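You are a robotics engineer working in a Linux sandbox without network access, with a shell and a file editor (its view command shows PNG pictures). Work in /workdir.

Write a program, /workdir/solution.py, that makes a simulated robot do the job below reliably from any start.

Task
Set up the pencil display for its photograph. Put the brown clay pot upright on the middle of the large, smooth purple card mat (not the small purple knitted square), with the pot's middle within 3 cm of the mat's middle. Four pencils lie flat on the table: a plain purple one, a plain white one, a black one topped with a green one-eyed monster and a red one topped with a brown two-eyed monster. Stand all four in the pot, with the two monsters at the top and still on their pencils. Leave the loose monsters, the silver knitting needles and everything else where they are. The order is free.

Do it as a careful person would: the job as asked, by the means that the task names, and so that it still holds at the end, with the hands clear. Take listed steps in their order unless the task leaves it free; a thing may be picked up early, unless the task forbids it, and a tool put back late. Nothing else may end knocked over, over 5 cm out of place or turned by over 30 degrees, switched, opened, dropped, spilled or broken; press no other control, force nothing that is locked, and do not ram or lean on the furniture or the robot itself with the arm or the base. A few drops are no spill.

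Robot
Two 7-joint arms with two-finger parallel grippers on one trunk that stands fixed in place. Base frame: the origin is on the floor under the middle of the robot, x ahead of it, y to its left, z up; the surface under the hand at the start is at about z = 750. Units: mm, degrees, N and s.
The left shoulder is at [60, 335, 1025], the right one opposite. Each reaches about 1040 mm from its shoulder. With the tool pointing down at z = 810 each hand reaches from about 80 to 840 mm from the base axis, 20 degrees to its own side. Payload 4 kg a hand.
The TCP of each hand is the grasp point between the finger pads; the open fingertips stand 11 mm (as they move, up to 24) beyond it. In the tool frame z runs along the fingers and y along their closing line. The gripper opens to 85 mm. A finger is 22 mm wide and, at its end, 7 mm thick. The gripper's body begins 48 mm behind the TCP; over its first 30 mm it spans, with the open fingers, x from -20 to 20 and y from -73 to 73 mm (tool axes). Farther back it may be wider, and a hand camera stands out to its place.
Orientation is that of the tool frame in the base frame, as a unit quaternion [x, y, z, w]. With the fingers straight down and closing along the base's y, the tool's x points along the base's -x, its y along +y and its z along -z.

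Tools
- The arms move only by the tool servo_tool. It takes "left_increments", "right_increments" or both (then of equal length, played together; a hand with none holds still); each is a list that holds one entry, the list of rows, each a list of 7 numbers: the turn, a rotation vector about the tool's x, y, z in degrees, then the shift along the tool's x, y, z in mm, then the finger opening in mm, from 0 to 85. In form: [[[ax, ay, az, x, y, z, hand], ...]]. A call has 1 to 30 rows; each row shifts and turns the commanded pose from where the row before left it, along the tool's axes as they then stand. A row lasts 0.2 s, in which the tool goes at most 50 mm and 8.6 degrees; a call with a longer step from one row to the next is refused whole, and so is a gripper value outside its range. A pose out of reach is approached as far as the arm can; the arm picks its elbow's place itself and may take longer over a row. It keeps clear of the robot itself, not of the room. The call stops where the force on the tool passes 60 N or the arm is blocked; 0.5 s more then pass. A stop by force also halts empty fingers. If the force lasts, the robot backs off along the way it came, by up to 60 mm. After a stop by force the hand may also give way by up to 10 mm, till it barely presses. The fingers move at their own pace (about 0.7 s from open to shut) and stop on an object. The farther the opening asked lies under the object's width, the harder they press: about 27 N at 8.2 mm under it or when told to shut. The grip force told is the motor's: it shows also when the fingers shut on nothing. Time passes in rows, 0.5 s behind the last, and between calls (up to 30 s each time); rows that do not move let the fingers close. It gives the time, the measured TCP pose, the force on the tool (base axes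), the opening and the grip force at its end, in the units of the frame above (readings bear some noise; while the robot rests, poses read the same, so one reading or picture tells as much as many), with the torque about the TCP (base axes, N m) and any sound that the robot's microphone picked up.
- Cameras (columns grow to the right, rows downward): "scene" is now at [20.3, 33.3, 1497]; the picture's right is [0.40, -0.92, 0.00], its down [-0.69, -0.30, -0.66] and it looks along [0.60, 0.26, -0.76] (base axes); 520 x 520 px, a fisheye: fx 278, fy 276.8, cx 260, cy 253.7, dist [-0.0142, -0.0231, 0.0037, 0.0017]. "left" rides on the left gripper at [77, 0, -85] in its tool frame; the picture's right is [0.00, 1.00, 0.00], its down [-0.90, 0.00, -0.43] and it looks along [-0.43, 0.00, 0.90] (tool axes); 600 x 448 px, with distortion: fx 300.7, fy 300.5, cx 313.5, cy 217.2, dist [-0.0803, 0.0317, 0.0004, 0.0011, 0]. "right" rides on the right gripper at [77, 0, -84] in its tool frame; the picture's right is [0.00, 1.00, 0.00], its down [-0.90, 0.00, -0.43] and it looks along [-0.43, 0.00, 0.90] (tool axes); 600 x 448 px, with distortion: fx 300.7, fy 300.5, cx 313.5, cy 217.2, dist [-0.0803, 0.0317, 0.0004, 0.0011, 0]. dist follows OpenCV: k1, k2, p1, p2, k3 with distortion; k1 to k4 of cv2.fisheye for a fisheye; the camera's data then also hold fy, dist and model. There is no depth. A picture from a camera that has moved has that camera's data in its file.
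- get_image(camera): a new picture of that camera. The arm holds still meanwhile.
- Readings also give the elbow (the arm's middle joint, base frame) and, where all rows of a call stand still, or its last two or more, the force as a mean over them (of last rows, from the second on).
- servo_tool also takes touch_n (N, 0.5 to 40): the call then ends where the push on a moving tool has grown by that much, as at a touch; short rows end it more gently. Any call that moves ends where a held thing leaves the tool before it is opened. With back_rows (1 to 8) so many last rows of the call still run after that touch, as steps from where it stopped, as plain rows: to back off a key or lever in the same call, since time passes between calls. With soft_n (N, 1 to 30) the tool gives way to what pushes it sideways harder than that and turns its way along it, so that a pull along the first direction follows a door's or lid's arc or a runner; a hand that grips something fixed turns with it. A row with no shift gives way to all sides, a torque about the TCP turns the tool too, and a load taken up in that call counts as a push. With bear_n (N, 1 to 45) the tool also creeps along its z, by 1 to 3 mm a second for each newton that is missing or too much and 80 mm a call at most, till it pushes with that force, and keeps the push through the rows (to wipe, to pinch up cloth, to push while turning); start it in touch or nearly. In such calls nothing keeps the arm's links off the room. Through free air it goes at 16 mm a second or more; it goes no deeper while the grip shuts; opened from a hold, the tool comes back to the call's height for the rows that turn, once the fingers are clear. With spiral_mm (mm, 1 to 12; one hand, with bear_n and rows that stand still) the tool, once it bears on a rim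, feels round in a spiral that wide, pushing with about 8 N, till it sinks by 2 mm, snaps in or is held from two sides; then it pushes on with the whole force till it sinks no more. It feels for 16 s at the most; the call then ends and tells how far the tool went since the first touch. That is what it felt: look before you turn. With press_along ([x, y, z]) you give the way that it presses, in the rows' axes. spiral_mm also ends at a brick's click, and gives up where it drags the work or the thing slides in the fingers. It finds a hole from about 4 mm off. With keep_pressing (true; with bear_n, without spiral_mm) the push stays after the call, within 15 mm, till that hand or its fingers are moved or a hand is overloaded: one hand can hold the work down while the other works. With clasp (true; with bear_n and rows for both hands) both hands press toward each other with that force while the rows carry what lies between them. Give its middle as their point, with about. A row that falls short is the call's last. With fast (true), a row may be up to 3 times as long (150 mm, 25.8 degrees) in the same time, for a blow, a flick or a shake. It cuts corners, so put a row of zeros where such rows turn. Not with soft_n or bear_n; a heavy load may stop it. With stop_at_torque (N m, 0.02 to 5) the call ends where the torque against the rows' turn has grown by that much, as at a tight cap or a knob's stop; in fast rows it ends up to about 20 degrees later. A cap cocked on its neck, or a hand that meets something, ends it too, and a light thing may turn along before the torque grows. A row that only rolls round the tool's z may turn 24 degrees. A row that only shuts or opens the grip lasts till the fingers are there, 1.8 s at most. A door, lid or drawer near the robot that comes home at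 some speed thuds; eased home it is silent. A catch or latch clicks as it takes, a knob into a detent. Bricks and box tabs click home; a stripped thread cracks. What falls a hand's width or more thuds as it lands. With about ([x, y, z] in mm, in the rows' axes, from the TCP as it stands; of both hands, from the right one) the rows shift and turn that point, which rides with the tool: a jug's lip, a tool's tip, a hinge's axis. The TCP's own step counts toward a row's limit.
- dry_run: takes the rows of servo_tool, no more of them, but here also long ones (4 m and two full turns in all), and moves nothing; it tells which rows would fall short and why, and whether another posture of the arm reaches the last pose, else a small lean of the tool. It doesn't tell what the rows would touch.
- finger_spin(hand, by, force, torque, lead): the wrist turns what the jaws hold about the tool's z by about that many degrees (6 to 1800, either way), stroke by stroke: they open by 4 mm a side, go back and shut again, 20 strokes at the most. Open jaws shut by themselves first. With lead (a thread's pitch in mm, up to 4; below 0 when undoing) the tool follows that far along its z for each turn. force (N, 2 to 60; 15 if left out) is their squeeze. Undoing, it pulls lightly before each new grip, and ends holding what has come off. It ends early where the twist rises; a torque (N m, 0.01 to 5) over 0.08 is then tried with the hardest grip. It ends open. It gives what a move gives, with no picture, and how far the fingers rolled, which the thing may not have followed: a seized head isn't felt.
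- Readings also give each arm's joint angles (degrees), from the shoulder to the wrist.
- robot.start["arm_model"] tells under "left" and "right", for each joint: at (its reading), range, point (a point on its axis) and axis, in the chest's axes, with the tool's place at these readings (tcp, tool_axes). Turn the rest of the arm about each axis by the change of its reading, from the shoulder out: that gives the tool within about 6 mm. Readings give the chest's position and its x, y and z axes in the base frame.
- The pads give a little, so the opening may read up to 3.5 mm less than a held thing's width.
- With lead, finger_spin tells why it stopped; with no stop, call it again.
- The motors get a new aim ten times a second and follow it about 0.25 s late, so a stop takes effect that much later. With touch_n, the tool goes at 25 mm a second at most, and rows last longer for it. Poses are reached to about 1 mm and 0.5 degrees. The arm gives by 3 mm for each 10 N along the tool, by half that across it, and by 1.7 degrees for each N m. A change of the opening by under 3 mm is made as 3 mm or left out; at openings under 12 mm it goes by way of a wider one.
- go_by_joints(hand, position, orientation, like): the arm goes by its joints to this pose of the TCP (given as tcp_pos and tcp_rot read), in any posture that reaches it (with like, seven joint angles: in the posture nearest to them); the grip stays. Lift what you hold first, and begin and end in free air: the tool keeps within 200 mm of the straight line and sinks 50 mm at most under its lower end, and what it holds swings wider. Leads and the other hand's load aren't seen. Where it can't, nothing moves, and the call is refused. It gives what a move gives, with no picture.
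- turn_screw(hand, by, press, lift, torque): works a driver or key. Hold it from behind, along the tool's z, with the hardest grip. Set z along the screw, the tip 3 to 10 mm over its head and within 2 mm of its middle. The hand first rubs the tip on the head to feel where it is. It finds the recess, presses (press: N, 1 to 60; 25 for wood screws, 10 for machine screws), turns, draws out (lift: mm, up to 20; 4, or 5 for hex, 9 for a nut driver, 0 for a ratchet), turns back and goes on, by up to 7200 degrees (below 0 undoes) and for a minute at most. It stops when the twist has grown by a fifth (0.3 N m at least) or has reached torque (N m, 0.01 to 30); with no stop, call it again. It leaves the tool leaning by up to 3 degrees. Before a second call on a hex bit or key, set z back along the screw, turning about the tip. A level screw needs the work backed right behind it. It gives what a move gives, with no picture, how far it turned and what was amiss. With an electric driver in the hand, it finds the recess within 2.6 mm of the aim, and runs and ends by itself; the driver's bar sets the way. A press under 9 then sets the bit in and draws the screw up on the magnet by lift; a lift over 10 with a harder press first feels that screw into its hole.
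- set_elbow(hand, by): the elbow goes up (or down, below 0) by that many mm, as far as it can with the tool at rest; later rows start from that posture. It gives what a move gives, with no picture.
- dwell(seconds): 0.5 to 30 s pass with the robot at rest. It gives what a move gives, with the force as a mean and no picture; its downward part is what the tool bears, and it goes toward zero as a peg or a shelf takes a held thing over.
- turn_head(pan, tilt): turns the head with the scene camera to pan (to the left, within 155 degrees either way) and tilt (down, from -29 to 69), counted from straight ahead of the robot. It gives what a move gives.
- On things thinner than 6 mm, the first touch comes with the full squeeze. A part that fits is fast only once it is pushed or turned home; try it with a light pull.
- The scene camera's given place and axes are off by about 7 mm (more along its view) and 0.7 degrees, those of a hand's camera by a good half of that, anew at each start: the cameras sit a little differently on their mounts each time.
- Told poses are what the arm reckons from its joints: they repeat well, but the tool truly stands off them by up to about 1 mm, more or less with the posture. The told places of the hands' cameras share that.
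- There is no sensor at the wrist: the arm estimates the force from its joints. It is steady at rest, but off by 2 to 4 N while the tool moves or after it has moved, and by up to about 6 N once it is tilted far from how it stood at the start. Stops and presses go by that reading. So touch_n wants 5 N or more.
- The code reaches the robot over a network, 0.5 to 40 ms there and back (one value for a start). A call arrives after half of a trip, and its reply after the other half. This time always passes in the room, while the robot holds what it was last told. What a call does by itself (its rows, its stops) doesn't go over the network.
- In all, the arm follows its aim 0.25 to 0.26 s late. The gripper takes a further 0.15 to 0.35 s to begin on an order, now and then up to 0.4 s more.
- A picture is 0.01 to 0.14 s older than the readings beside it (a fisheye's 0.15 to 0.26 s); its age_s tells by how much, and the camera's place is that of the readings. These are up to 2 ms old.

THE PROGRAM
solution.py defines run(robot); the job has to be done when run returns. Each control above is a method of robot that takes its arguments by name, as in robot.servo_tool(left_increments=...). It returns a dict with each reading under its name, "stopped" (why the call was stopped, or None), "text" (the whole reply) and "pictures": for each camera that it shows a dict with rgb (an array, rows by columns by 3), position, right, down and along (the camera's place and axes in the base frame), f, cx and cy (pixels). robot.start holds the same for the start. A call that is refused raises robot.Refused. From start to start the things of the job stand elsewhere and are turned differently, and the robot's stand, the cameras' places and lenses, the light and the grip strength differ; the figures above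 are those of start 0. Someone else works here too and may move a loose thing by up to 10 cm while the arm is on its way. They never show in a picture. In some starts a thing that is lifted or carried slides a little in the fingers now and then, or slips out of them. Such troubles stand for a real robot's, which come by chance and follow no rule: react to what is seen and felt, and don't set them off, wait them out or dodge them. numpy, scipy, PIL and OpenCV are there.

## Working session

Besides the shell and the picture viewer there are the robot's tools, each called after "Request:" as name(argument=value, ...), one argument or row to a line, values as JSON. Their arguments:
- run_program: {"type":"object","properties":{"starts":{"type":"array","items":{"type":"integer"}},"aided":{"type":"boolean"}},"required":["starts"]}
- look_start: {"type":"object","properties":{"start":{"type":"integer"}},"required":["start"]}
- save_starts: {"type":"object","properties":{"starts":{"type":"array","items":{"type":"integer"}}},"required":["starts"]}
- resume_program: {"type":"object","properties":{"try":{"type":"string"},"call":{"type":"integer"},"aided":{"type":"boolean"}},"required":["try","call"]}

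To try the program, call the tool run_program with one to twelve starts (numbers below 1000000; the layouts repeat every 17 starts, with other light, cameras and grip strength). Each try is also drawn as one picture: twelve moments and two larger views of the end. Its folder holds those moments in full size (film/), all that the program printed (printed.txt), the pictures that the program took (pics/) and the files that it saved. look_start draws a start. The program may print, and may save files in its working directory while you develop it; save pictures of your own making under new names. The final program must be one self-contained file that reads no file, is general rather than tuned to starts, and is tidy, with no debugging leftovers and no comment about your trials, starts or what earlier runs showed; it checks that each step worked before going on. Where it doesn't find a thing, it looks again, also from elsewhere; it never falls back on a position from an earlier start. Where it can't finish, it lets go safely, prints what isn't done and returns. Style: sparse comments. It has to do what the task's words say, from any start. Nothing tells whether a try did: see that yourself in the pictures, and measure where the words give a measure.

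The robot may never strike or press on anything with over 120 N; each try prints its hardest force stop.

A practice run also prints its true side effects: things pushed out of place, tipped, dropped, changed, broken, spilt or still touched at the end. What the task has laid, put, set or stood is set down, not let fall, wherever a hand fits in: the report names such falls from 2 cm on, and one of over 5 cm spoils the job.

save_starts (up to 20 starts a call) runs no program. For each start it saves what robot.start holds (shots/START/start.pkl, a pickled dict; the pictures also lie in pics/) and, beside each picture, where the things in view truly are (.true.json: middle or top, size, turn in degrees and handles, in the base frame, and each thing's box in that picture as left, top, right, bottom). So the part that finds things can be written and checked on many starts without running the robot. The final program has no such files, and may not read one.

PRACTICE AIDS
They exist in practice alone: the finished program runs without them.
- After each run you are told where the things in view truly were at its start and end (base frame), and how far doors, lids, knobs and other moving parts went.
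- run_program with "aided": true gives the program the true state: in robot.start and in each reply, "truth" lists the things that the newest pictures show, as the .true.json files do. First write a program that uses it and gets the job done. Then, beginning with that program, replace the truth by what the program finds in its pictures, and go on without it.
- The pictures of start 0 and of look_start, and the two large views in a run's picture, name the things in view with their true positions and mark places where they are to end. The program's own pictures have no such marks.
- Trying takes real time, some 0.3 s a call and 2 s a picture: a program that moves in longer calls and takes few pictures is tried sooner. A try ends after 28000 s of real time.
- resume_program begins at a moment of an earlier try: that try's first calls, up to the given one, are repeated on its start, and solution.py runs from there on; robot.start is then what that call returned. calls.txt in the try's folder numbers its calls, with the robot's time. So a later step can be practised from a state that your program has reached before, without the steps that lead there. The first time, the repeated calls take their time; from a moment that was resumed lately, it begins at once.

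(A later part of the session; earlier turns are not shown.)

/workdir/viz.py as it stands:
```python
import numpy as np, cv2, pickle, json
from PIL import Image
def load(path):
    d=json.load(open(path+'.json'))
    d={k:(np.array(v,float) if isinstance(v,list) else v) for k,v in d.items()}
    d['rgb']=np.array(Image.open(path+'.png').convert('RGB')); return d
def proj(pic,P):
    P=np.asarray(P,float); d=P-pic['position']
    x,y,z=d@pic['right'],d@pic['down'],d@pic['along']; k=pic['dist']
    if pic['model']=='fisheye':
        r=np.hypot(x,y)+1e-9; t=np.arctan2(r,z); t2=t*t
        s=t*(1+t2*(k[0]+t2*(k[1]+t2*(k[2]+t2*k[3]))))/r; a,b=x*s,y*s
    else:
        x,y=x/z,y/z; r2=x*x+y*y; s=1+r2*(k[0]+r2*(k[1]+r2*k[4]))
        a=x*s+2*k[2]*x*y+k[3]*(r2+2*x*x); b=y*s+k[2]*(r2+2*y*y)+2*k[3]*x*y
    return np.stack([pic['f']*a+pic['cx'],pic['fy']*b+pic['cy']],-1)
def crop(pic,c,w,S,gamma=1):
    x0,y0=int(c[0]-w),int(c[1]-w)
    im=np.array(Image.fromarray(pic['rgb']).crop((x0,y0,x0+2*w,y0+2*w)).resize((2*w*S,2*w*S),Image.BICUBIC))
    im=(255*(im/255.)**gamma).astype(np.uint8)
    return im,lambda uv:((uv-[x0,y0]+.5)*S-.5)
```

View /tmp/a.png

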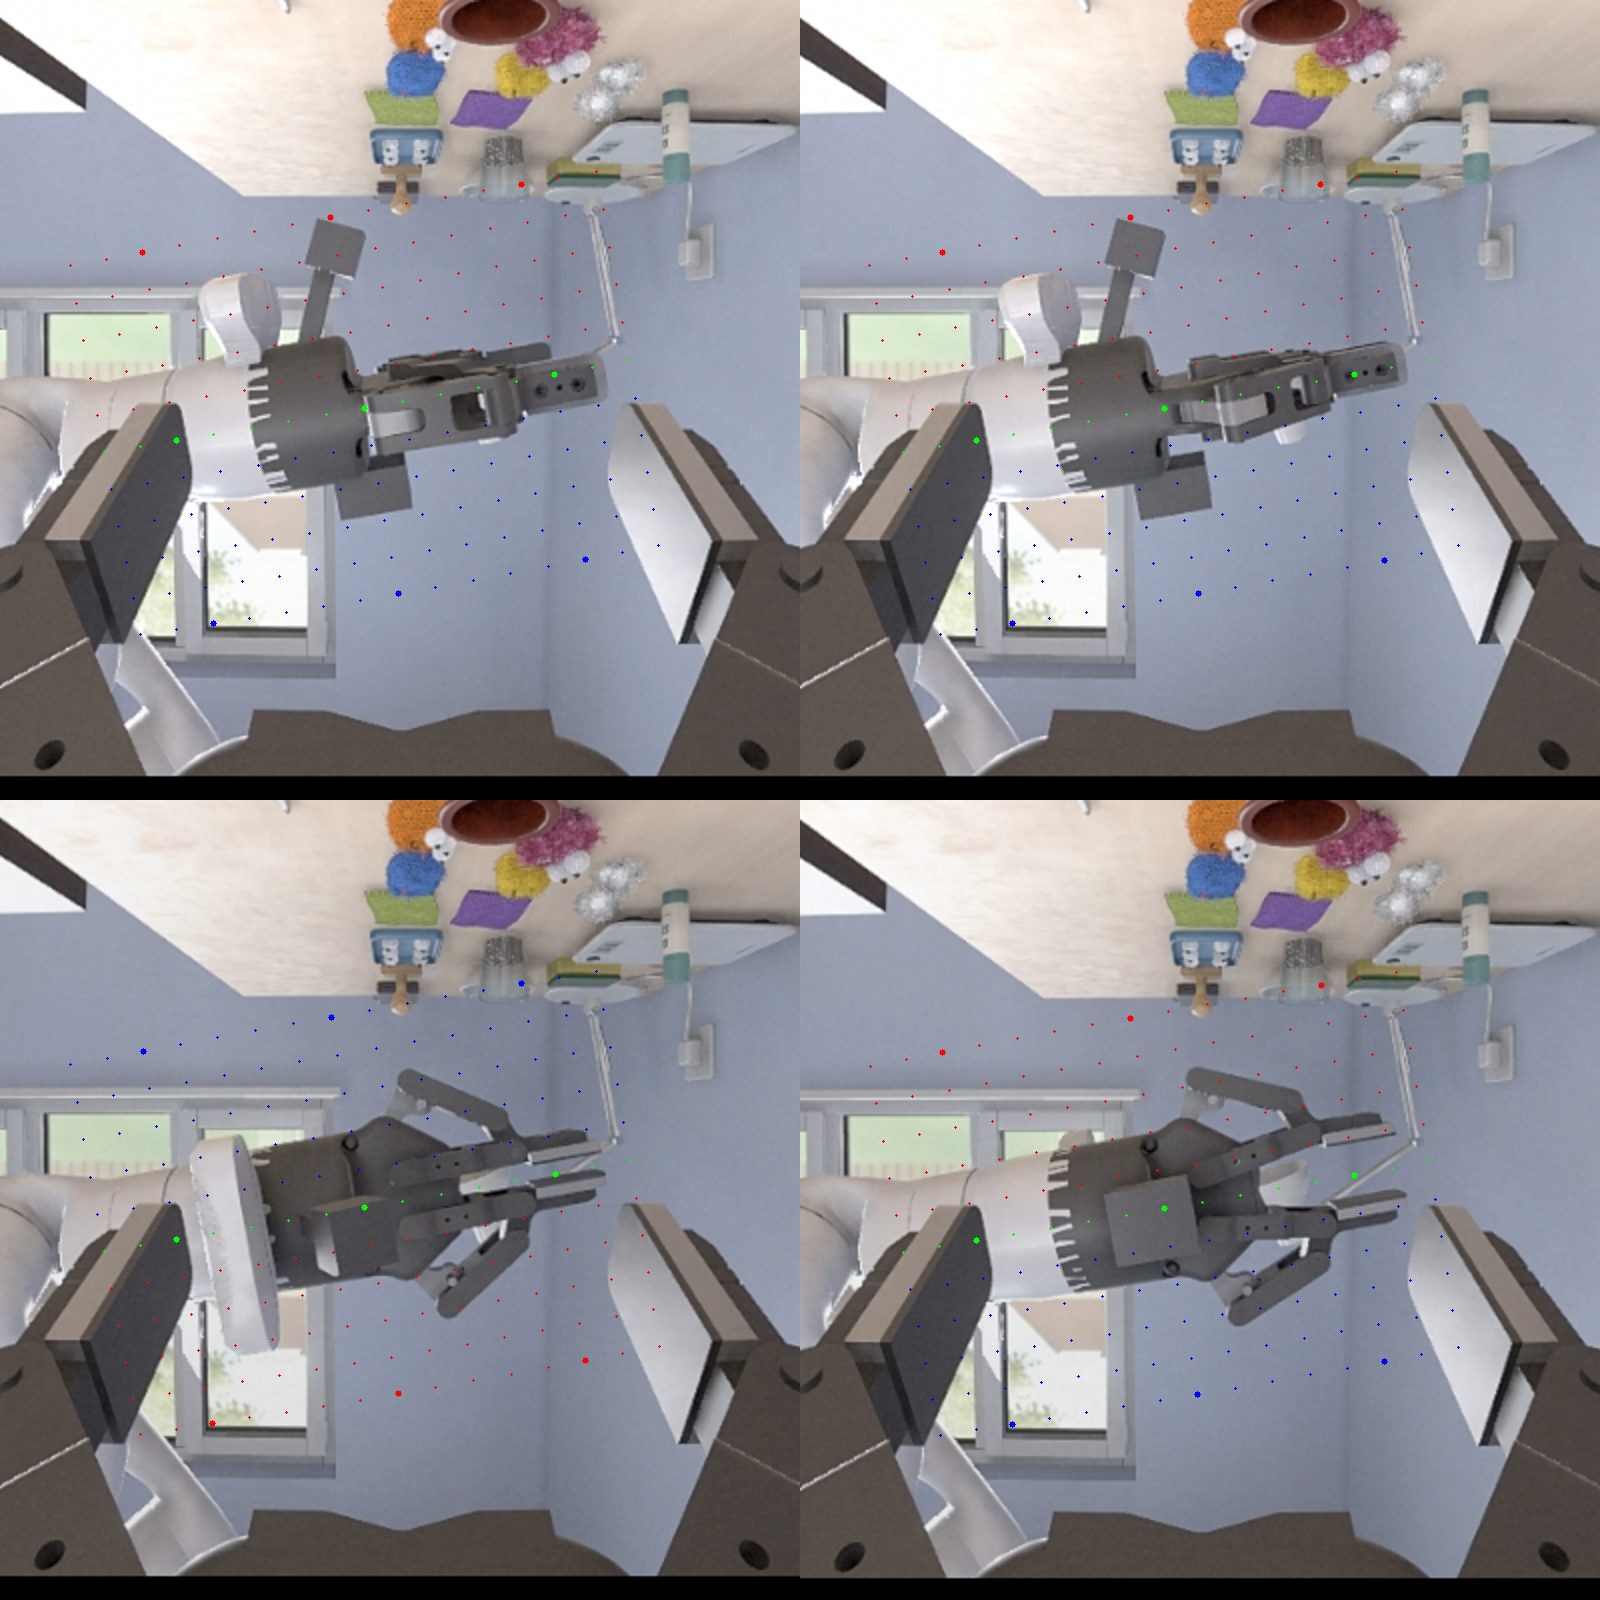

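```bash
cd /workdir
python3 -c "
from viz import *
from scipy.spatial.transform import Rotation as Rot
tiles=[]
for s in range(17):
    st=pickle.load(open(f'shots/{s}/start.pkl','rb'))
    for h in('left','right'):
        p=st['pictures'][h]; t=np.array(st[h+'_tcp_pos']);R=Rot.from_quat(st[h+'_tcp_rot']).as_matrix()
        if s<6: print(s,h,np.round(R.T@(p['position']-t),1),np.round(R.T@p['along'],3),np.round(R.T@p['right'],3),p['f'],p['cx'],p['cy'],p['dist'],st[h+'_grip_width'])
        if s<6:
            im=cv2.resize(p['rgb'][230:448,100:520],None,fx=1.4,fy=1.4,interpolation=cv2.INTER_CUBIC)
            for sg in(1,-1):
                P=np.array([[11,sg*42.5,-26.5],[11,sg*42.5,11],[-11,sg*42.5,11],[-11,sg*42.5,-26.5],[11,sg*49.5,11]])
                for q in proj(p,t+P@R.T): cv2.circle(im,tuple(int(round(x)) for x in (q-[100,230]+.5)*1.4-.5),2,(255,0,0),-1)
            tiles.append(im)
Image.fromarray(np.vstack([np.hstack(tiles[i:i+3]) for i in range(0,12,3)])).save('/tmp/a.png')
"
```

```text
0 left [ 76.7   0.3 -84.7] [-0.43  -0.     0.903] [0.001 1.    0.001] 300.7 313.5 217.2 [-0.0803  0.0317  0.0004  0.0011  0.    ] 85.2
0 right [ 76.6  -0.6 -84. ] [-0.43  -0.     0.903] [0. 1. 0.] 300.7 313.5 217.2 [-0.0803  0.0317  0.0004  0.0011  0.    ] 85.2
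1 left [ 76.8  -0.  -84.3] [-0.431 -0.     0.902] [-0.002  1.    -0.   ] 300.7 313.5 217.2 [-0.0803  0.0317  0.0004  0.0011  0.    ] 85.3
1 right [ 77.3   0.1 -84.1] [-0.431 -0.     0.902] [-0.001  1.    -0.   ] 300.7 313.5 217.2 [-0.0803  0.0317  0.0004  0.0011  0.    ] 85.3
2 left [ 77.1   0.  -84.6] [-0.431  0.003  0.902] [-0.     1.    -0.003] 300.7 313.5 217.2 [-0.0803  0.0317  0.0004  0.0011  0.    ] 85.2
2 right [ 76.5  -0.3 -84. ] [-0.431  0.003  0.903] [-0.001  1.    -0.003] 300.7 313.5 217.2 [-0.0803  0.0317  0.0004  0.0011  0.    ] 85.2
3 left [ 76.9  -0.2 -84.8] [-0.431  0.     0.902] [ 0.  1. -0.] 300.7 313.5 217.2 [-0.0803  0.0317  0.0004  0.0011  0.    ] 85.1
3 right [ 77.   -0.2 -84.5] [-0.429  0.001  0.903] [ 0.001  1.    -0.   ] 300.7 313.5 217.2 [-0.0803  0.0317  0.0004  0.0011  0.    ] 85.1
4 left [ 77.1  -0.2 -84.4] [-0.431 -0.001  0.902] [-0.001  1.     0.001] 300.7 313.5 217.2 [-0.0803  0.0317  0.0004  0.0011  0.    ] 85.2
4 right [ 76.8   0.  -84.2] [-0.43  -0.     0.903] [-0.  1. -0.] 300.7 313.5 217.2 [-0.0803  0.0317  0.0004  0.0011  0.    ] 85.2
5 left [ 76.8   0.2 -84.4] [-0.431  0.     0.902] [-0.  1. -0.] 300.7 313.5 217.2 [-0.0803  0.0317  0.0004  0.0011  0.    ] 85.2
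5 right [ 76.5   0.  -83.9] [-0.431 -0.     0.902] [0. 1. 0.] 300.7 313.5 217.2 [-0.0803  0.0317  0.0004  0.0011  0.    ] 85.2
```

View /tmp/a.png

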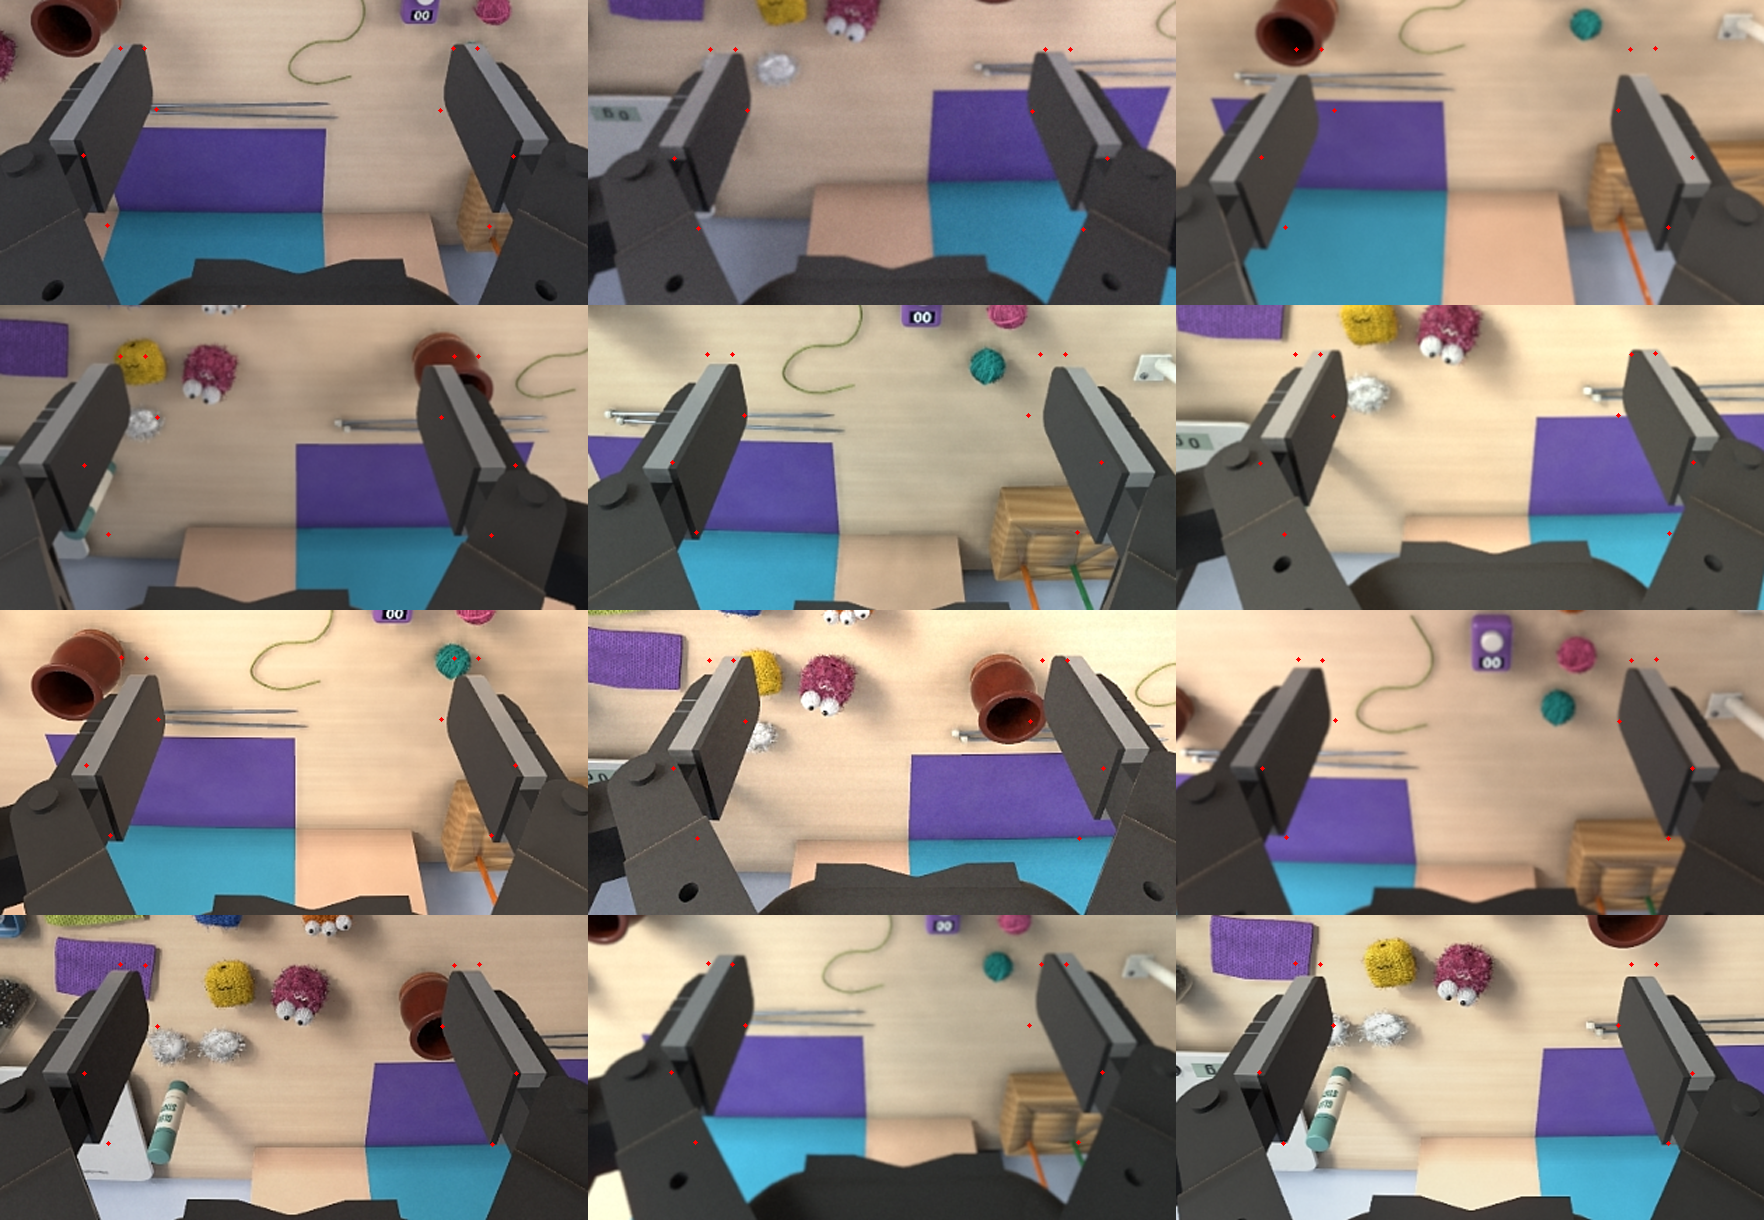

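```bash
cd /workdir; mkdir -p src; cat > src/a_geom.py <<'E'
"""Stand four pencils in the clay pot, on the middle of the purple mat."""
import itertools
from dataclasses import dataclass

import cv2
import numpy as np
from scipy import ndimage, optimize
from scipy.spatial.transform import Rotation

HANDS = ("left", "right")
SIDE = {"left": 1, "right": -1}
OTHER = {"left": "right", "right": "left"}
TABLE = 750.0
UP = np.array([0.0, 0.0, 1.0])


def unit(v):
    v = np.asarray(v, float)
    return v / (np.linalg.norm(v, axis=-1, keepdims=True) + 1e-12)


def turn(axis, degrees):
    return Rotation.from_euler(axis, degrees, degrees=True).as_matrix()


def bearing(degrees):
    a = np.radians(degrees)
    return np.stack([np.cos(a), np.sin(a), np.zeros_like(a)], -1)


def azimuth(v):
    return np.degrees(np.arctan2(v[..., 1], v[..., 0]))


def wrap(degrees):
    return (degrees + 180) % 360 - 180


def at_height(xy, z):
    return np.array([xy[0], xy[1], z], float)


def tool_frame(heading, lean, camera_up=True):
    """The fingers lean from straight down toward the heading and close level."""
    frame = turn("z", heading) @ turn("y", 180 - lean)
    return frame @ turn("z", 180) if camera_up else frame


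def finger_reach(opening):
    """How far the fingertips stand beyond the TCP."""
    return 24.0 - 57.2 + np.sqrt(57.2 ** 2 - (opening / 2 - 5.5) ** 2)


def hand_boxes(opening):
    """Low and high corners of boxes round the hand, in the tool frame, mirrored in y."""
    w, tip = opening / 2, finger_reach(opening)
    return np.array([
        [[-11, w, tip - 38], [11, w + 9, tip]],
        [[-15, w, tip - 60], [15, w + 22, tip - 34]],
        [[-20, w / 2, -50], [20, w + 40, tip - 48]],
        [[-20, 0, -100], [20, 62 + w / 4, -48]],
        [[-42, 0, -330], [42, 42, -95]],
        [[40, 0, -120], [99, 16, -81]],
        [[-56, 0, -121], [0, 19, -81]],
        [[35, 0, -182], [82, 47, -138]]], float)


def hand_corners(opening):
    corners = np.array([c for box in hand_boxes(opening) for c in itertools.product(*box.T)])
    return np.unique(np.vstack([corners, corners * [1, -1, 1]]), axis=0)


def hand_gap(points, position, frame, opening):
    """Distance from each of the points to the hand."""
    local = (points - position) @ frame
    local[..., 1] = np.abs(local[..., 1])
    boxes = hand_boxes(opening)
    out = np.maximum(boxes[:, 0] - local[..., None, :], local[..., None, :] - boxes[:, 1])
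    return np.linalg.norm(np.maximum(out, 0), axis=-1).min(-1)


class Kinematics:
    """One arm's joint chain; angles are in degrees, many postures at a time."""

    def __init__(self, start, hand):
        model = start["arm_model"][hand]
        axes, origin = np.array(start["chest axes"]).T, np.array(start["chest position"])
        self.rest = np.array(model["at"])
        self.low, self.high = np.array(model["range"]).T
        self.points = np.array(model["point"]) @ axes.T + origin
        self.axes = unit(np.array(model["axis"]) @ axes.T)
        self.skew = np.cross(np.eye(3), self.axes[:, None])
        self.tcp = axes @ model["tcp"] + origin
        self.frame = axes @ np.array(model["tool_axes"]).T

    def forward(self, q):
        angle = np.radians(np.atleast_2d(q) - self.rest)[..., None, None]
        steps = np.eye(3) + np.sin(angle) * self.skew + (1 - np.cos(angle)) * (self.skew @ self.skew)
        rot, shift = np.tile(np.eye(3), (len(steps), 1, 1)), np.zeros((len(steps), 3))
        joints, axes = [], []
        for j in range(7):
            joints.append(rot @ self.points[j] + shift)
            axes.append(rot @ self.axes[j])
            rot = rot @ steps[:, j]
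            shift = joints[-1] - rot @ self.points[j]
        return rot @ self.tcp + shift, rot @ self.frame, np.stack(joints, 1), np.stack(axes, 1)

    def inverse(self, position, frame, seeds, rounds=30):
        q = np.array(np.atleast_2d(seeds), float)
        for _ in range(rounds):
            tcp, rot, joints, axes = self.forward(q)
            twist = Rotation.from_matrix(frame @ rot.transpose(0, 2, 1)).as_rotvec()
            error = np.c_[(position - tcp) / 300, twist]
            jac = np.concatenate([np.cross(axes, tcp[:, None] - joints) / 300, axes], 2)
            gram = jac.transpose(0, 2, 1) @ jac + 5e-4 * np.eye(6)
            step = np.degrees(jac @ np.linalg.solve(gram, error[..., None]))[..., 0]
            step /= np.maximum(1, np.abs(step).max(1, keepdims=True) / 25)
            q = np.clip(q + step, self.low, self.high)
        return q, np.linalg.norm(error, axis=1) < 3e-3

    def strain(self, q):
        """Grows near joint limits, with a stretched arm and with a low or swung-out elbow."""
        q = np.atleast_2d(q)
        margin = np.minimum(q - self.low, self.high - q)
        elbow = self.forward(q)[2][:, 3]
        return (np.maximum(0, np.array([25, 25, 25, 18, 25, 20, 25]) - margin) ** 2).sum(1) * 0.2 \
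            + np.maximum(0, 25 - q[:, 3]) + 0.25 * np.abs(q[:, 2] + 35) \
            + 0.3 * np.maximum(0, 1130 - elbow[:, 2]) + 0.3 * np.maximum(0, np.abs(elbow[:, 1]) - 470)

    def postures(self, poses, near=None):
        """Postures for the first pose from which the later ones follow, as (cost, q), best first."""
        seeds = np.array([[0, 45, j3, 90, j5, j6, j7] for j3 in (-55, -35, -10)
                          for j5 in (-110, 0, 110) for j6 in (-50, 50) for j7 in (-110, 0, 110)], float)
        if near is not None:
            seeds = np.vstack([seeds, near])
        first, good = self.inverse(*poses[0], seeds)
        first = first[good & (first[:, 1] > -20) & (np.abs(first[:, 2]) < 100)]
        if not len(first):
            return []
        q, cost = first, self.strain(first)
        for pose in poses[1:]:
            after, good = self.inverse(*pose, q, 12)
            swing = np.maximum(0, np.abs(after - q).max(1) - 40)
            q, cost = after, np.maximum(cost, self.strain(after) + swing + 1e3 * ~good)
        if near is not None:
            cost = cost + 0.05 * np.abs(first - near).max(1)
        return [(cost[i], first[i]) for i in np.argsort(cost) if cost[i] < 150]
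E
cat > src/b_rig.py <<'E'


class Trouble(Exception):
    """A step did not work; the job is looked at afresh."""


class Rig:
    """Moves the arms and keeps their latest readings."""

    def __init__(self, robot):
        self.robot = robot
        self.state = dict(robot.start)
        self.arms = {h: Kinematics(robot.start, h) for h in HANDS}
        self.opening = {h: 85.0 for h in HANDS}
        self.load = {h: np.zeros((0, 3)) for h in HANDS}
        self.wall = 880.0
        self.tall = None

    def call(self, control, **arguments):
        reply = getattr(self.robot, control)(**arguments)
        self.state.update(reply)
        return reply

    def pose(self, hand):
        frame = Rotation.from_quat(self.state[hand + "_tcp_rot"]).as_matrix()
        return np.array(self.state[hand + "_tcp_pos"], float), frame

    def joints(self, hand):
        return np.array(self.state[hand + "_joint angles"], float)

    def width(self, hand):
        return self.state[hand + "_grip_width"]

    def rows(self, hand, rows, **options):
        rows = [[float(v) for v in row] for row in rows]
        for i in range(0, len(rows), 30):
            reply = self.call("servo_tool", **{hand + "_increments": [rows[i:i + 30]]}, **options)
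            if reply["stopped"]:
                print('   stopped:', reply["stopped"]) #DBG
                return reply["stopped"]
        return None

    def glide(self, hand, position, frame=None, pace=25.0, **options):
        """A straight move; gives the reason if it was stopped."""
        here, rot = self.pose(hand)
        twist = Rotation.from_matrix(rot.T @ (rot if frame is None else frame)).as_rotvec(degrees=True)
        count = int(max(1, np.ceil(np.linalg.norm(position - here) / pace),
                        np.ceil(np.linalg.norm(twist) / min(6.0, pace / 3))))
        rows = []
        for _ in range(count):
            rows.append([*twist / count, *(position - here) @ rot / count, self.opening[hand]])
            rot = rot @ Rotation.from_rotvec(twist / count, degrees=True).as_matrix()
        return self.rows(hand, rows, **options)

    def shift(self, hand, by, **options):
        return self.glide(hand, self.pose(hand)[0] + by, **options)

    def grip(self, hand, opening):
        self.opening[hand] = float(opening)
        self.rows(hand, [[0, 0, 0, 0, 0, 0, opening]] * 3)
        return self.width(hand)

    def outline(self, hand, q):
        """Points on the hand and its load, and along the arm, for each posture."""
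        tcp, rot, joints, _ = self.arms[hand].forward(q)
        local = np.vstack([hand_corners(self.width(hand)), self.load[hand]])
        share = np.linspace(0, 1, 6)[:, None, None, None]
        links = share * joints[:, [1, 3, 5]] + (1 - share) * np.stack(
            [joints[:, 3], joints[:, 5], tcp - 90 * rot[:, :, 2]], 1)
        links = links.transpose(1, 0, 2, 3).reshape(len(tcp), -1, 3)
        return tcp[:, None] + local @ rot.transpose(0, 2, 1), links

    def clearance(self, hand, q):
        """Least room, for each posture, to the things on the table, the backdrop and the other arm."""
        corners, links = self.outline(hand, q)
        points = np.concatenate([corners, links - 50 * UP], 1)
        x, y, z = np.moveaxis(points, -1, 0)
        room = np.minimum(z - TABLE - np.interp(np.abs(y), [330, 400], [60, 220]), self.wall - 10 - x)
        room = np.minimum(room, np.hypot(x, y) - 90)
        if self.tall is not None:
            beside = np.linalg.norm(points[..., :2] - self.tall, axis=-1) - 115
            room = np.minimum(room, np.maximum(beside, z - TABLE - 200))
        far_corners, far_links = self.outline(OTHER[hand], self.joints(OTHER[hand]))
        room = room.min(1)
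        for mine, radius in ((corners, 0), (links, 50)):
            for theirs, far_radius in ((far_corners[0], 0), (far_links[0], 50)):
                gap = np.linalg.norm(mine[:, :, None] - theirs, axis=-1).min((1, 2))
                room = np.minimum(room, gap - radius - far_radius - 25)
        return room

    def route(self, hand, start, goal, depth=2):
        """Postures that lead from start to goal in free air, or None."""
        count = int(np.abs(goal - start).max() / 4) + 3
        room = self.clearance(hand, np.linspace(start, goal, count))
        need = np.minimum(0, np.maximum(room[0] + 4 * np.arange(count), -1e3))
        need = np.minimum(need, room[-1] + 4 * np.arange(count)[::-1])
        if (room >= need - 6).all():
            return [goal]
        if depth == 0:
            return None
        arm = self.arms[hand]
        for share, back, rise in itertools.product((0.5, 0.15, 0.85), (0, 90), (70, 150)):
            middle = start + share * (goal - start)
            tcp, rot = arm.forward(middle)[:2]
            via, good = arm.inverse(tcp[0] + [-back * (tcp[0, 0] > 500), 0, rise], rot[0], middle)
            if good[0] and self.clearance(hand, via)[0] > 0:
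                first = self.route(hand, start, via[0], depth - 1)
                second = first and self.route(hand, via[0], goal, depth - 1)
                if second:
                    return first + second
        return None

    def travel(self, hand, *poses):
        """Goes by joints to the first pose, in a posture from which the later ones can be reached."""
        start, tried = self.joints(hand), []
        for _, goal in self.arms[hand].postures(poses, start):
            if len(tried) == 4 or any(np.abs(goal - q).max() < 15 for q in tried):
                continue
            tried.append(goal)
            route = self.route(hand, start, goal, 1) or self.route(hand, start, goal, 2)
            if route:
                break
        else:
            raise Trouble(f"the {hand} arm finds no free way")
        for q in route:
            tcp, rot = poses[0] if q is route[-1] else (v[0] for v in self.arms[hand].forward(q)[:2])
            try:
                reply = self.call("go_by_joints", hand=hand, position=[float(v) for v in tcp],
                                  orientation=Rotation.from_matrix(rot).as_quat().tolist(), like=q.tolist())
            except self.robot.Refused as refusal:
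                raise Trouble(f"the {hand} arm cannot go there: {refusal}")
            if reply["stopped"]:
                raise Trouble(f"the {hand} arm was stopped: {reply['stopped']}")
        print('   t%.0f'%self.state['time'], hand, 'travel', np.round(poses[0][0]), len(route), np.round(self.joints(hand)), 'dq%.0f'%np.abs(self.joints(hand)-goal).max()) #DBG
E
cat > src/x_aided.py <<'E'

import pickle
np.set_printoptions(precision=1,suppress=True,linewidth=200)
N=[0]
def shot(rig,c,tag):
    r=rig.robot.get_image(camera=c); N[0]+=1
    pickle.dump((r['pictures'][c],{k:v for k,v in rig.state.items() if k not in('pictures','text','truth')},r.get('truth')),open(f'{N[0]:02d}_{tag}_{c}.pkl','wb'))
    return r.get('truth',[])
def find(tr,name,L=None):
    for t in tr:
        if t['name']==name and 'centre' in t and (L is None or t['size'][2]==L): return t
SPEC={'white':('blunt pencil',160,None),'purple':('blunt pencil',150,None),'black':('pencil',135,'one-eyed monster topper'),'red':('pencil',157,'two-eyed monster topper')}
def watch(hand,pot):
    R=tool_frame(-SIDE[hand]*40,65,False)
    cam=at_height(pot,900)-300*bearing(-SIDE[hand]*40)
    return cam-R@[77,0,-85],R
def report(tr,pot):
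    s=''
    p=find(tr,'clay pot')
    if p: s+=f"pot {p['centre']} tilt {p['tilt']}; "; pot=p['centre']
    for k,(n,L,m) in SPEC.items():
        t=find(tr,n,L)
        if t and t['centre'][2]>775:
            d=np.array(t['centre'])-at_height(pot,755); s+=f"{k} az {azimuth(d):.0f} r {np.hypot(*d[:2]):.0f} h {d[2]:.0f} tilt {t['tilt']}; "
    print('   STATE',s)
def run(robot):
    rig=Rig(robot)
    rig.call('turn_head',pan=0,tilt=55)
    for h in HANDS: rig.travel(h,(np.array([430,SIDE[h]*300,1080.]),tool_frame(0,0,False)))
    tr=shot(rig,'scene','s')
    mat=np.array(find(tr,'display mat')['centre']); pot=np.array(find(tr,'clay pot')['centre']); rig.wall=mat[0]+80
    h='right' if pot[1]+mat[1]<0 else 'left'
    R=tool_frame(-SIDE[h]*20,40)
    g=at_height(pot,TABLE+33)-R[:,2]*4; e=at_height(mat,TABLE+34)-R[:,2]*4
    rig.travel(h,(g+120*UP,R),(g,R),(e,R))
    tr=shot(rig,h,'potpre'); pot=np.array(find(tr,'clay pot')['centre']); g=at_height(pot,TABLE+33)-R[:,2]*4
    rig.glide(h,g+50*UP-30*R[:,2]); rig.glide(h,g,pace=12)
    shot(rig,h,'potat')
    print('pot width',rig.grip(h,0),rig.state[h+'_grip_force'])
    rig.glide(h,g+18*UP,pace=8); report(shot(rig,h,'potup'),pot)
    rig.glide(h,e+18*UP,pace=20); report(shot(rig,h,'potover'),pot); print(rig.joints(h),rig.width(h))
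    rig.glide(h,e-4*UP,pace=3,touch_n=5); print('down',rig.pose(h)[0]-e,rig.state[h+'_force'])
    rig.grip(h,85); rig.glide(h,e+50*UP-40*R[:,2],pace=12); rig.glide(h,e+130*UP-100*R[:,2])
    report(shot(rig,h,'potdone'),pot)
    rig.tall=mat[:2]
    for hh in (h,OTHER[h]): rig.travel(hh,watch(hh,mat))
    for name,h,az in [('white','right',25),('purple','left',-25),('red','right',80),('black','left',-80)]:
        n,L,m=SPEC[name]
        for attempt in range(3):
            tr=shot(rig,'scene','s'); t=find(tr,n,L); c=np.array(t['centre'])
            u=np.array([0,1.,0])
            if m:
                d={'black':[-10,-62,9],'red':[-79,-1,8]}[name]; u=unit(d)
            s=(L-50 if not m else {'black':86,'red':108}[name])
            gp=c+u*(s-L/2); R=tool_frame(azimuth(u),0)
            rig.grip(h,30)
            rig.travel(h,(at_height(gp,900),R),(at_height(gp,775),R))
            tr=shot(rig,h,name+'pre'); c2=np.array(find(tr,n,L)['centre'])
            if np.linalg.norm(c2-c)>2: print('MOVED',name,c,c2,find(tr,n,L)); c=c2; gp=c+u*(s-L/2)
            rig.glide(h,at_height(gp,800)); shot(rig,h,name+'low')
            rig.glide(h,at_height(gp,780)); rig.glide(h,at_height(gp,768),pace=3,touch_n=5); z=rig.pose(h)[0][2]
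            rig.glide(h,at_height(gp,z+1.8))
            w=rig.grip(h,0); p,R=rig.pose(h)
            tip=(c-u*L/2-p)@R; d=u@R; tip[1]=0
            shot(rig,h,name+'held')
            rig.glide(h,at_height(gp,900),pace=15); print(name,'touch',z,'w',w,rig.width(h),'tip',tip)
            if rig.width(h)<3: continue
            rig.load[h]=np.array([tip,tip+d*(L+25)])
            lean=24; U=np.cos(np.radians(lean))*UP+np.sin(np.radians(lean))*bearing(az)
            hd=bearing(-SIDE[h]*(20 if not m else 30)); e3=unit(hd-U*(hd@U)); E=np.c_[U,np.cross(e3,U),e3]
            R=E@turn('y',np.degrees(np.arctan2(-d[2],d[0]))).T
            off=bearing(az+90)*(5 if True else 0)*(1)
            T=at_height(mat,758)-12*bearing(az)+off
            end=T-R@tip; pre=at_height(mat,835)+8*bearing(az)+off-R@tip; mid=T+U*52-R@tip
            try: rig.travel(h,(pre,R),(end,R))
            except Trouble as ex: print(ex); return
            tr=shot(rig,OTHER[h],name+'over'); shot(rig,h,name+'overown')
            t=find(tr,n,L); p,R1=rig.pose(h)
            if t: print('  in hand dev',(np.array(t['centre'])-p)@R1-(tip+d*L/2),'w',rig.width(h))
            rig.glide(h,mid,pace=8); rig.glide(h,end,pace=5,touch_n=6); print('  F',rig.state[h+'_force'],rig.pose(h)[0]-end)
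            report(shot(rig,OTHER[h],name+'in'),mat)
            rig.grip(h,22); rig.load[h]=np.zeros((0,3))
            report(shot(rig,OTHER[h],name+'open'),mat)
            rig.glide(h,end-R[:,2]*40,pace=10); rig.glide(h,end-R[:,2]*130+20*UP); rig.grip(h,85)
            rig.travel(h,watch(h,mat))
            report(shot(rig,OTHER[h],name+'after'),mat); shot(rig,h,name+'after')
            break
E
cat src/a_geom.py src/b_rig.py src/x_aided.py > solution.py; python3 -c "import solution"
```

```text
(no output)
```

Request:
run_program(
  starts=[0],
  aided=true,
)

```text
start 0: the program ran to its end; ended at 150 s after 90 calls; force stops 0; side effects: pencil red is still touched; picture: runs/005_start0/film.png
truly, at the start (base frame, mm): clay pot middle [573.0, -104.0, 783.0], turned -60.0 degrees; display mat middle [836.0, 0.0, 751.0], turned -90.0 degrees; blunt pencil middle [520.0, 115.0, 754.0], turned -90.0 degrees; clay pot top [573.0, -104.0, 755.0], turned -60.0 degrees; blunt pencil middle [440.0, -140.0, 754.0], turned -90.0 degrees; pencil middle [413.0, 36.0, 761.0], turned -14.0 degrees; pencil middle [309.0, -25.0, 759.0], turned -92.0 degrees; three-eyed monster topper middle [538.0, -211.0, 771.0], turned -76.0 degrees; eyeless monster topper middle [535.0, -309.0, 766.0], turned -98.0 degrees; shaggy monster topper middle [638.0, -235.0, 773.0], turned -110.0 degrees; one-eyed monster topper middle [403.0, -26.0, 765.0], turned -14.0 degrees; row counter button middle [560.0, 235.0, 774.0], slid to -0.0 (shut 0.0, open 4.0); eyeless monster topper middle [629.0, -305.0, 766.0], turned -80.0 degrees; row counter middle [570.0, 235.0, 761.0], turned -90.0 degrees; yarn oddment middle [520.0, 300.0, 766.0], turned -90.0 degrees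; yarn strand middle [634.0, 145.0, 751.0]
truly, at the end (base frame, mm): clay pot middle [837.0, 0.0, 784.0], turned -60.0 degrees; display mat middle [836.0, 0.0, 751.0], turned -90.0 degrees; blunt pencil middle [857.0, -8.0, 819.0], turned -155.0 degrees; clay pot top [837.0, 0.0, 756.0], turned -60.0 degrees; blunt pencil middle [844.0, 24.0, 825.0], turned -118.0 degrees; pencil middle [413.0, 36.0, 761.0], turned -14.0 degrees; pencil middle [310.0, -25.0, 884.0], turned -90.0 degrees; two-eyed monster topper middle [232.0, -30.0, 888.0], turned -90.0 degrees; yarn strand middle [634.0, 145.0, 751.0]; knitting needle middle [732.0, 34.0, 753.0], turned -4.0 degrees; knitting needle middle [717.0, 24.0, 753.0], turned -1.0 degrees; row counter middle [570.0, 235.0, 761.0], turned -90.0 degrees; yarn oddment middle [640.0, 300.0, 766.0], turned 10.0 degrees; yarn oddment middle [580.0, 312.0, 766.0], turned -40.0 degrees; backdrop card middle [937.0, 0.0, 858.0], turned -90.0 degrees; foam board middle [959.0, 0.0, 957.0], turned -90.0 degrees
truly, parts that move: row counter button slides from 0 (shut) to 4 (open) mm: -0 at the start, -0 to -0 on the way, -0 at the end; knitting mill crank turns from 0 (shut) to 360 (open) degrees: 0 at the start, 0 to 0 on the way, 0 at the end; needle ring turns from 0 (shut) to 360 (open) degrees: 0 at the start, 0 to 0 on the way, 0 at the end
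64.6  57.4 -83.8 -45.5 130. ] 65.2
   stopped: stopped in row 8 (right hand): the force on the tool changed by as much as was asked; the commanded pose now lies on the row's line, as far along as the tool got
down [ 0.4 -0.2 -1. ] [0.8, 0.7, 0.7]
   STATE pot [837.0, 0.0, 784.0] tilt 0; 
   t40 right travel [ 690. -122.  934.] 2 [ -20.   47.  -36.  111. -144.   29.    6.] dq4
   t49 left travel [690. 122. 934.] 1 [ -18.   46.  -32.  112. -142.   30.    2.] dq1
   t60 right travel [ 440. -110.  900.] 1 [  4.  33. -39. 100.  24.  56.  38.] dq1
   stopped: stopped in row 5 (right hand): the force on the tool changed by as much as was asked; the commanded pose now lies on the row's line, as far along as the tool got
white touch 773.3 w 7.9 7.9 tip [-110.     0.    20.8]
   t76 right travel [864.  21. 944.] 2 [  9.  61. -35.  71. -45. -27.  69.] dq2
  in hand dev [-0.2  0.5  0.5] w 7.9
  F [1.7, 0.9, 1.6] [-0.6  0.6 -0.1]
   STATE pot [837.0, 0.0, 784.0] tilt 0; white az 43 r 21 h 76 tilt 24; 
   STATE pot [837.0, 0.0, 784.0] tilt 0; white az 35 r 24 h 67 tilt 35; 
   t93 right travel [ 690. -122.  934.] 2 [ -18.   46.  -31.  112. -141.   31.    2.] dq2
   STATE pot [837.0, 0.0, 784.0] tilt 0; white az 35 r 24 h 67 tilt 35; 
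   t101 left travel [520. 140. 900.] 1 [  -4.   41.  -45.   88. -148.  -64.   42.] dq2
   stopped: stopped in row 4 (left hand): the force on the tool changed by as much as was asked; the commanded pose now lies on the row's line, as far along as the tool got
purple touch 773.5 w 7.2 7.2 tip [-100.2    0.    23. ]
   t117 left travel [863.  -9. 936.] 1 [ 10.  60. -29.  73. -41. -25.  62.] dq3
  in hand dev [-0.6 -0.6 -0.1] w 7.2
  F [1.8, -0.8, -2.8] [-0.7 -0.4  0.4]
   STATE pot [837.0, 0.0, 784.0] tilt 0; white az 74 r 25 h 70 tilt 32; purple az -10 r 17 h 71 tilt 24; 
   STATE pot [837.0, 0.0, 784.0] tilt 0; white az 74 r 25 h 70 tilt 32; purple az -22 r 22 h 64 tilt 34; 
   t135 left travel [690. 122. 934.] 2 [ -18.   46.  -31.  112. -141.   31.    1.] dq2
   STATE pot [837.0, 0.0, 784.0] tilt 0; white az 74 r 25 h 70 tilt 32; purple az -22 r 22 h 64 tilt 34; 
   t142 right travel [280. -25. 900.] 1 [  16.   30.  -53.  111. -150.  -54.  -83.] dq1
   stopped: stopped in row 5 (right hand): the force on the tool changed by as much as was asked; the commanded pose now lies on the row's line, as far along as the tool got
red touch 773.5 w 7.9 7.9 tip [-107.8    0.    24.7]
the right arm cannot go there: it found no way there; nothing moved
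```

```bash
cd /workdir/runs/005_start0; head -14 printed.txt; ls *.pkl | tr '\n' ' '; cat > /workdir/mont.py <<'E'
import sys,pickle,glob,numpy as np,cv2
from PIL import Image
fs=[f for a in sys.argv[2:] for f in sorted(glob.glob(a))]
cols=int(sys.argv[1]); t=[]
for f in fs:
    im=pickle.load(open(f,'rb'))[0]['rgb'] if f.endswith('pkl') else np.array(Image.open(f).convert('RGB'))
    im=cv2.resize(im,(450,336),interpolation=cv2.INTER_AREA); cv2.putText(im,f.split('/')[-1][:-4],(3,14),0,.5,(255,0,0),1); t.append(im)
while len(t)%cols: t.append(t[0]*0)
Image.fromarray(np.vstack([np.hstack(t[i:i+cols]) for i in range(0,len(t),cols)])).save('/tmp/a.png')
E
python3 /workdir/mont.py 4 '0[2-6]*.pkl' '0[89]*.pkl' '1[0-6]*.pkl' '2[56]*.pkl'
```

```text
   t4 left travel [ 430.  300. 1080.] 1 [-50.  26. -82.  90.  26.  87. 147.] dq0
   t7 right travel [ 430. -300. 1080.] 1 [-50.  26. -82.  90.  26.  87. 147.] dq0
   t15 right travel [ 571. -105.  906.] 1 [-20.  54. -76. 118. -73. -55.  89.] dq3
pot width 65.2 26.9
   STATE pot [573.0, -103.0, 802.0] tilt 0; 
   STATE pot [835.0, 0.0, 804.0] tilt 0; 
[  2.7  78.4 -64.6  57.4 -83.8 -45.5 130. ] 65.2
   stopped: stopped in row 8 (right hand): the force on the tool changed by as much as was asked; the commanded pose now lies on the row's line, as far along as the tool got
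down [ 0.4 -0.2 -1. ] [0.8, 0.7, 0.7]
   STATE pot [837.0, 0.0, 784.0] tilt 0; 
   t40 right travel [ 690. -122.  934.] 2 [ -20.   47.  -36.  111. -144.   29.    6.] dq4
   t49 left travel [690. 122. 934.] 1 [ -18.   46.  -32.  112. -142.   30.    2.] dq1
   t60 right travel [ 440. -110.  900.] 1 [  4.  33. -39. 100.  24.  56.  38.] dq1
   stopped: stopped in row 5 (right hand): the force on the tool changed by as much as was asked; the commanded pose now lies on the row's line, as far along as the tool got
01_s_scene.pkl 02_potpre_right.pkl 03_potat_right.pkl 04_potup_right.pkl 05_potover_right.pkl 06_potdone_right.pkl 07_s_scene.pkl 08_whitepre_right.pkl 09_whitelow_right.pkl 10_whiteheld_right.pkl 11_whiteover_left.pkl 12_whiteoverown_right.pkl 13_whitein_left.pkl 14_whiteopen_left.pkl 15_whiteafter_left.pkl 16_whiteafter_right.pkl 17_s_scene.pkl 18_purplepre_left.pkl 19_purplelow_left.pkl 20_purpleheld_left.pkl 21_purpleover_right.pkl 22_purpleoverown_left.pkl 23_purplein_right.pkl 24_purpleopen_right.pkl 25_purpleafter_right.pkl 26_purpleafter_left.pkl 27_s_scene.pkl 28_redpre_right.pkl 29_redlow_right.pkl 30_redheld_right.pkl 
```

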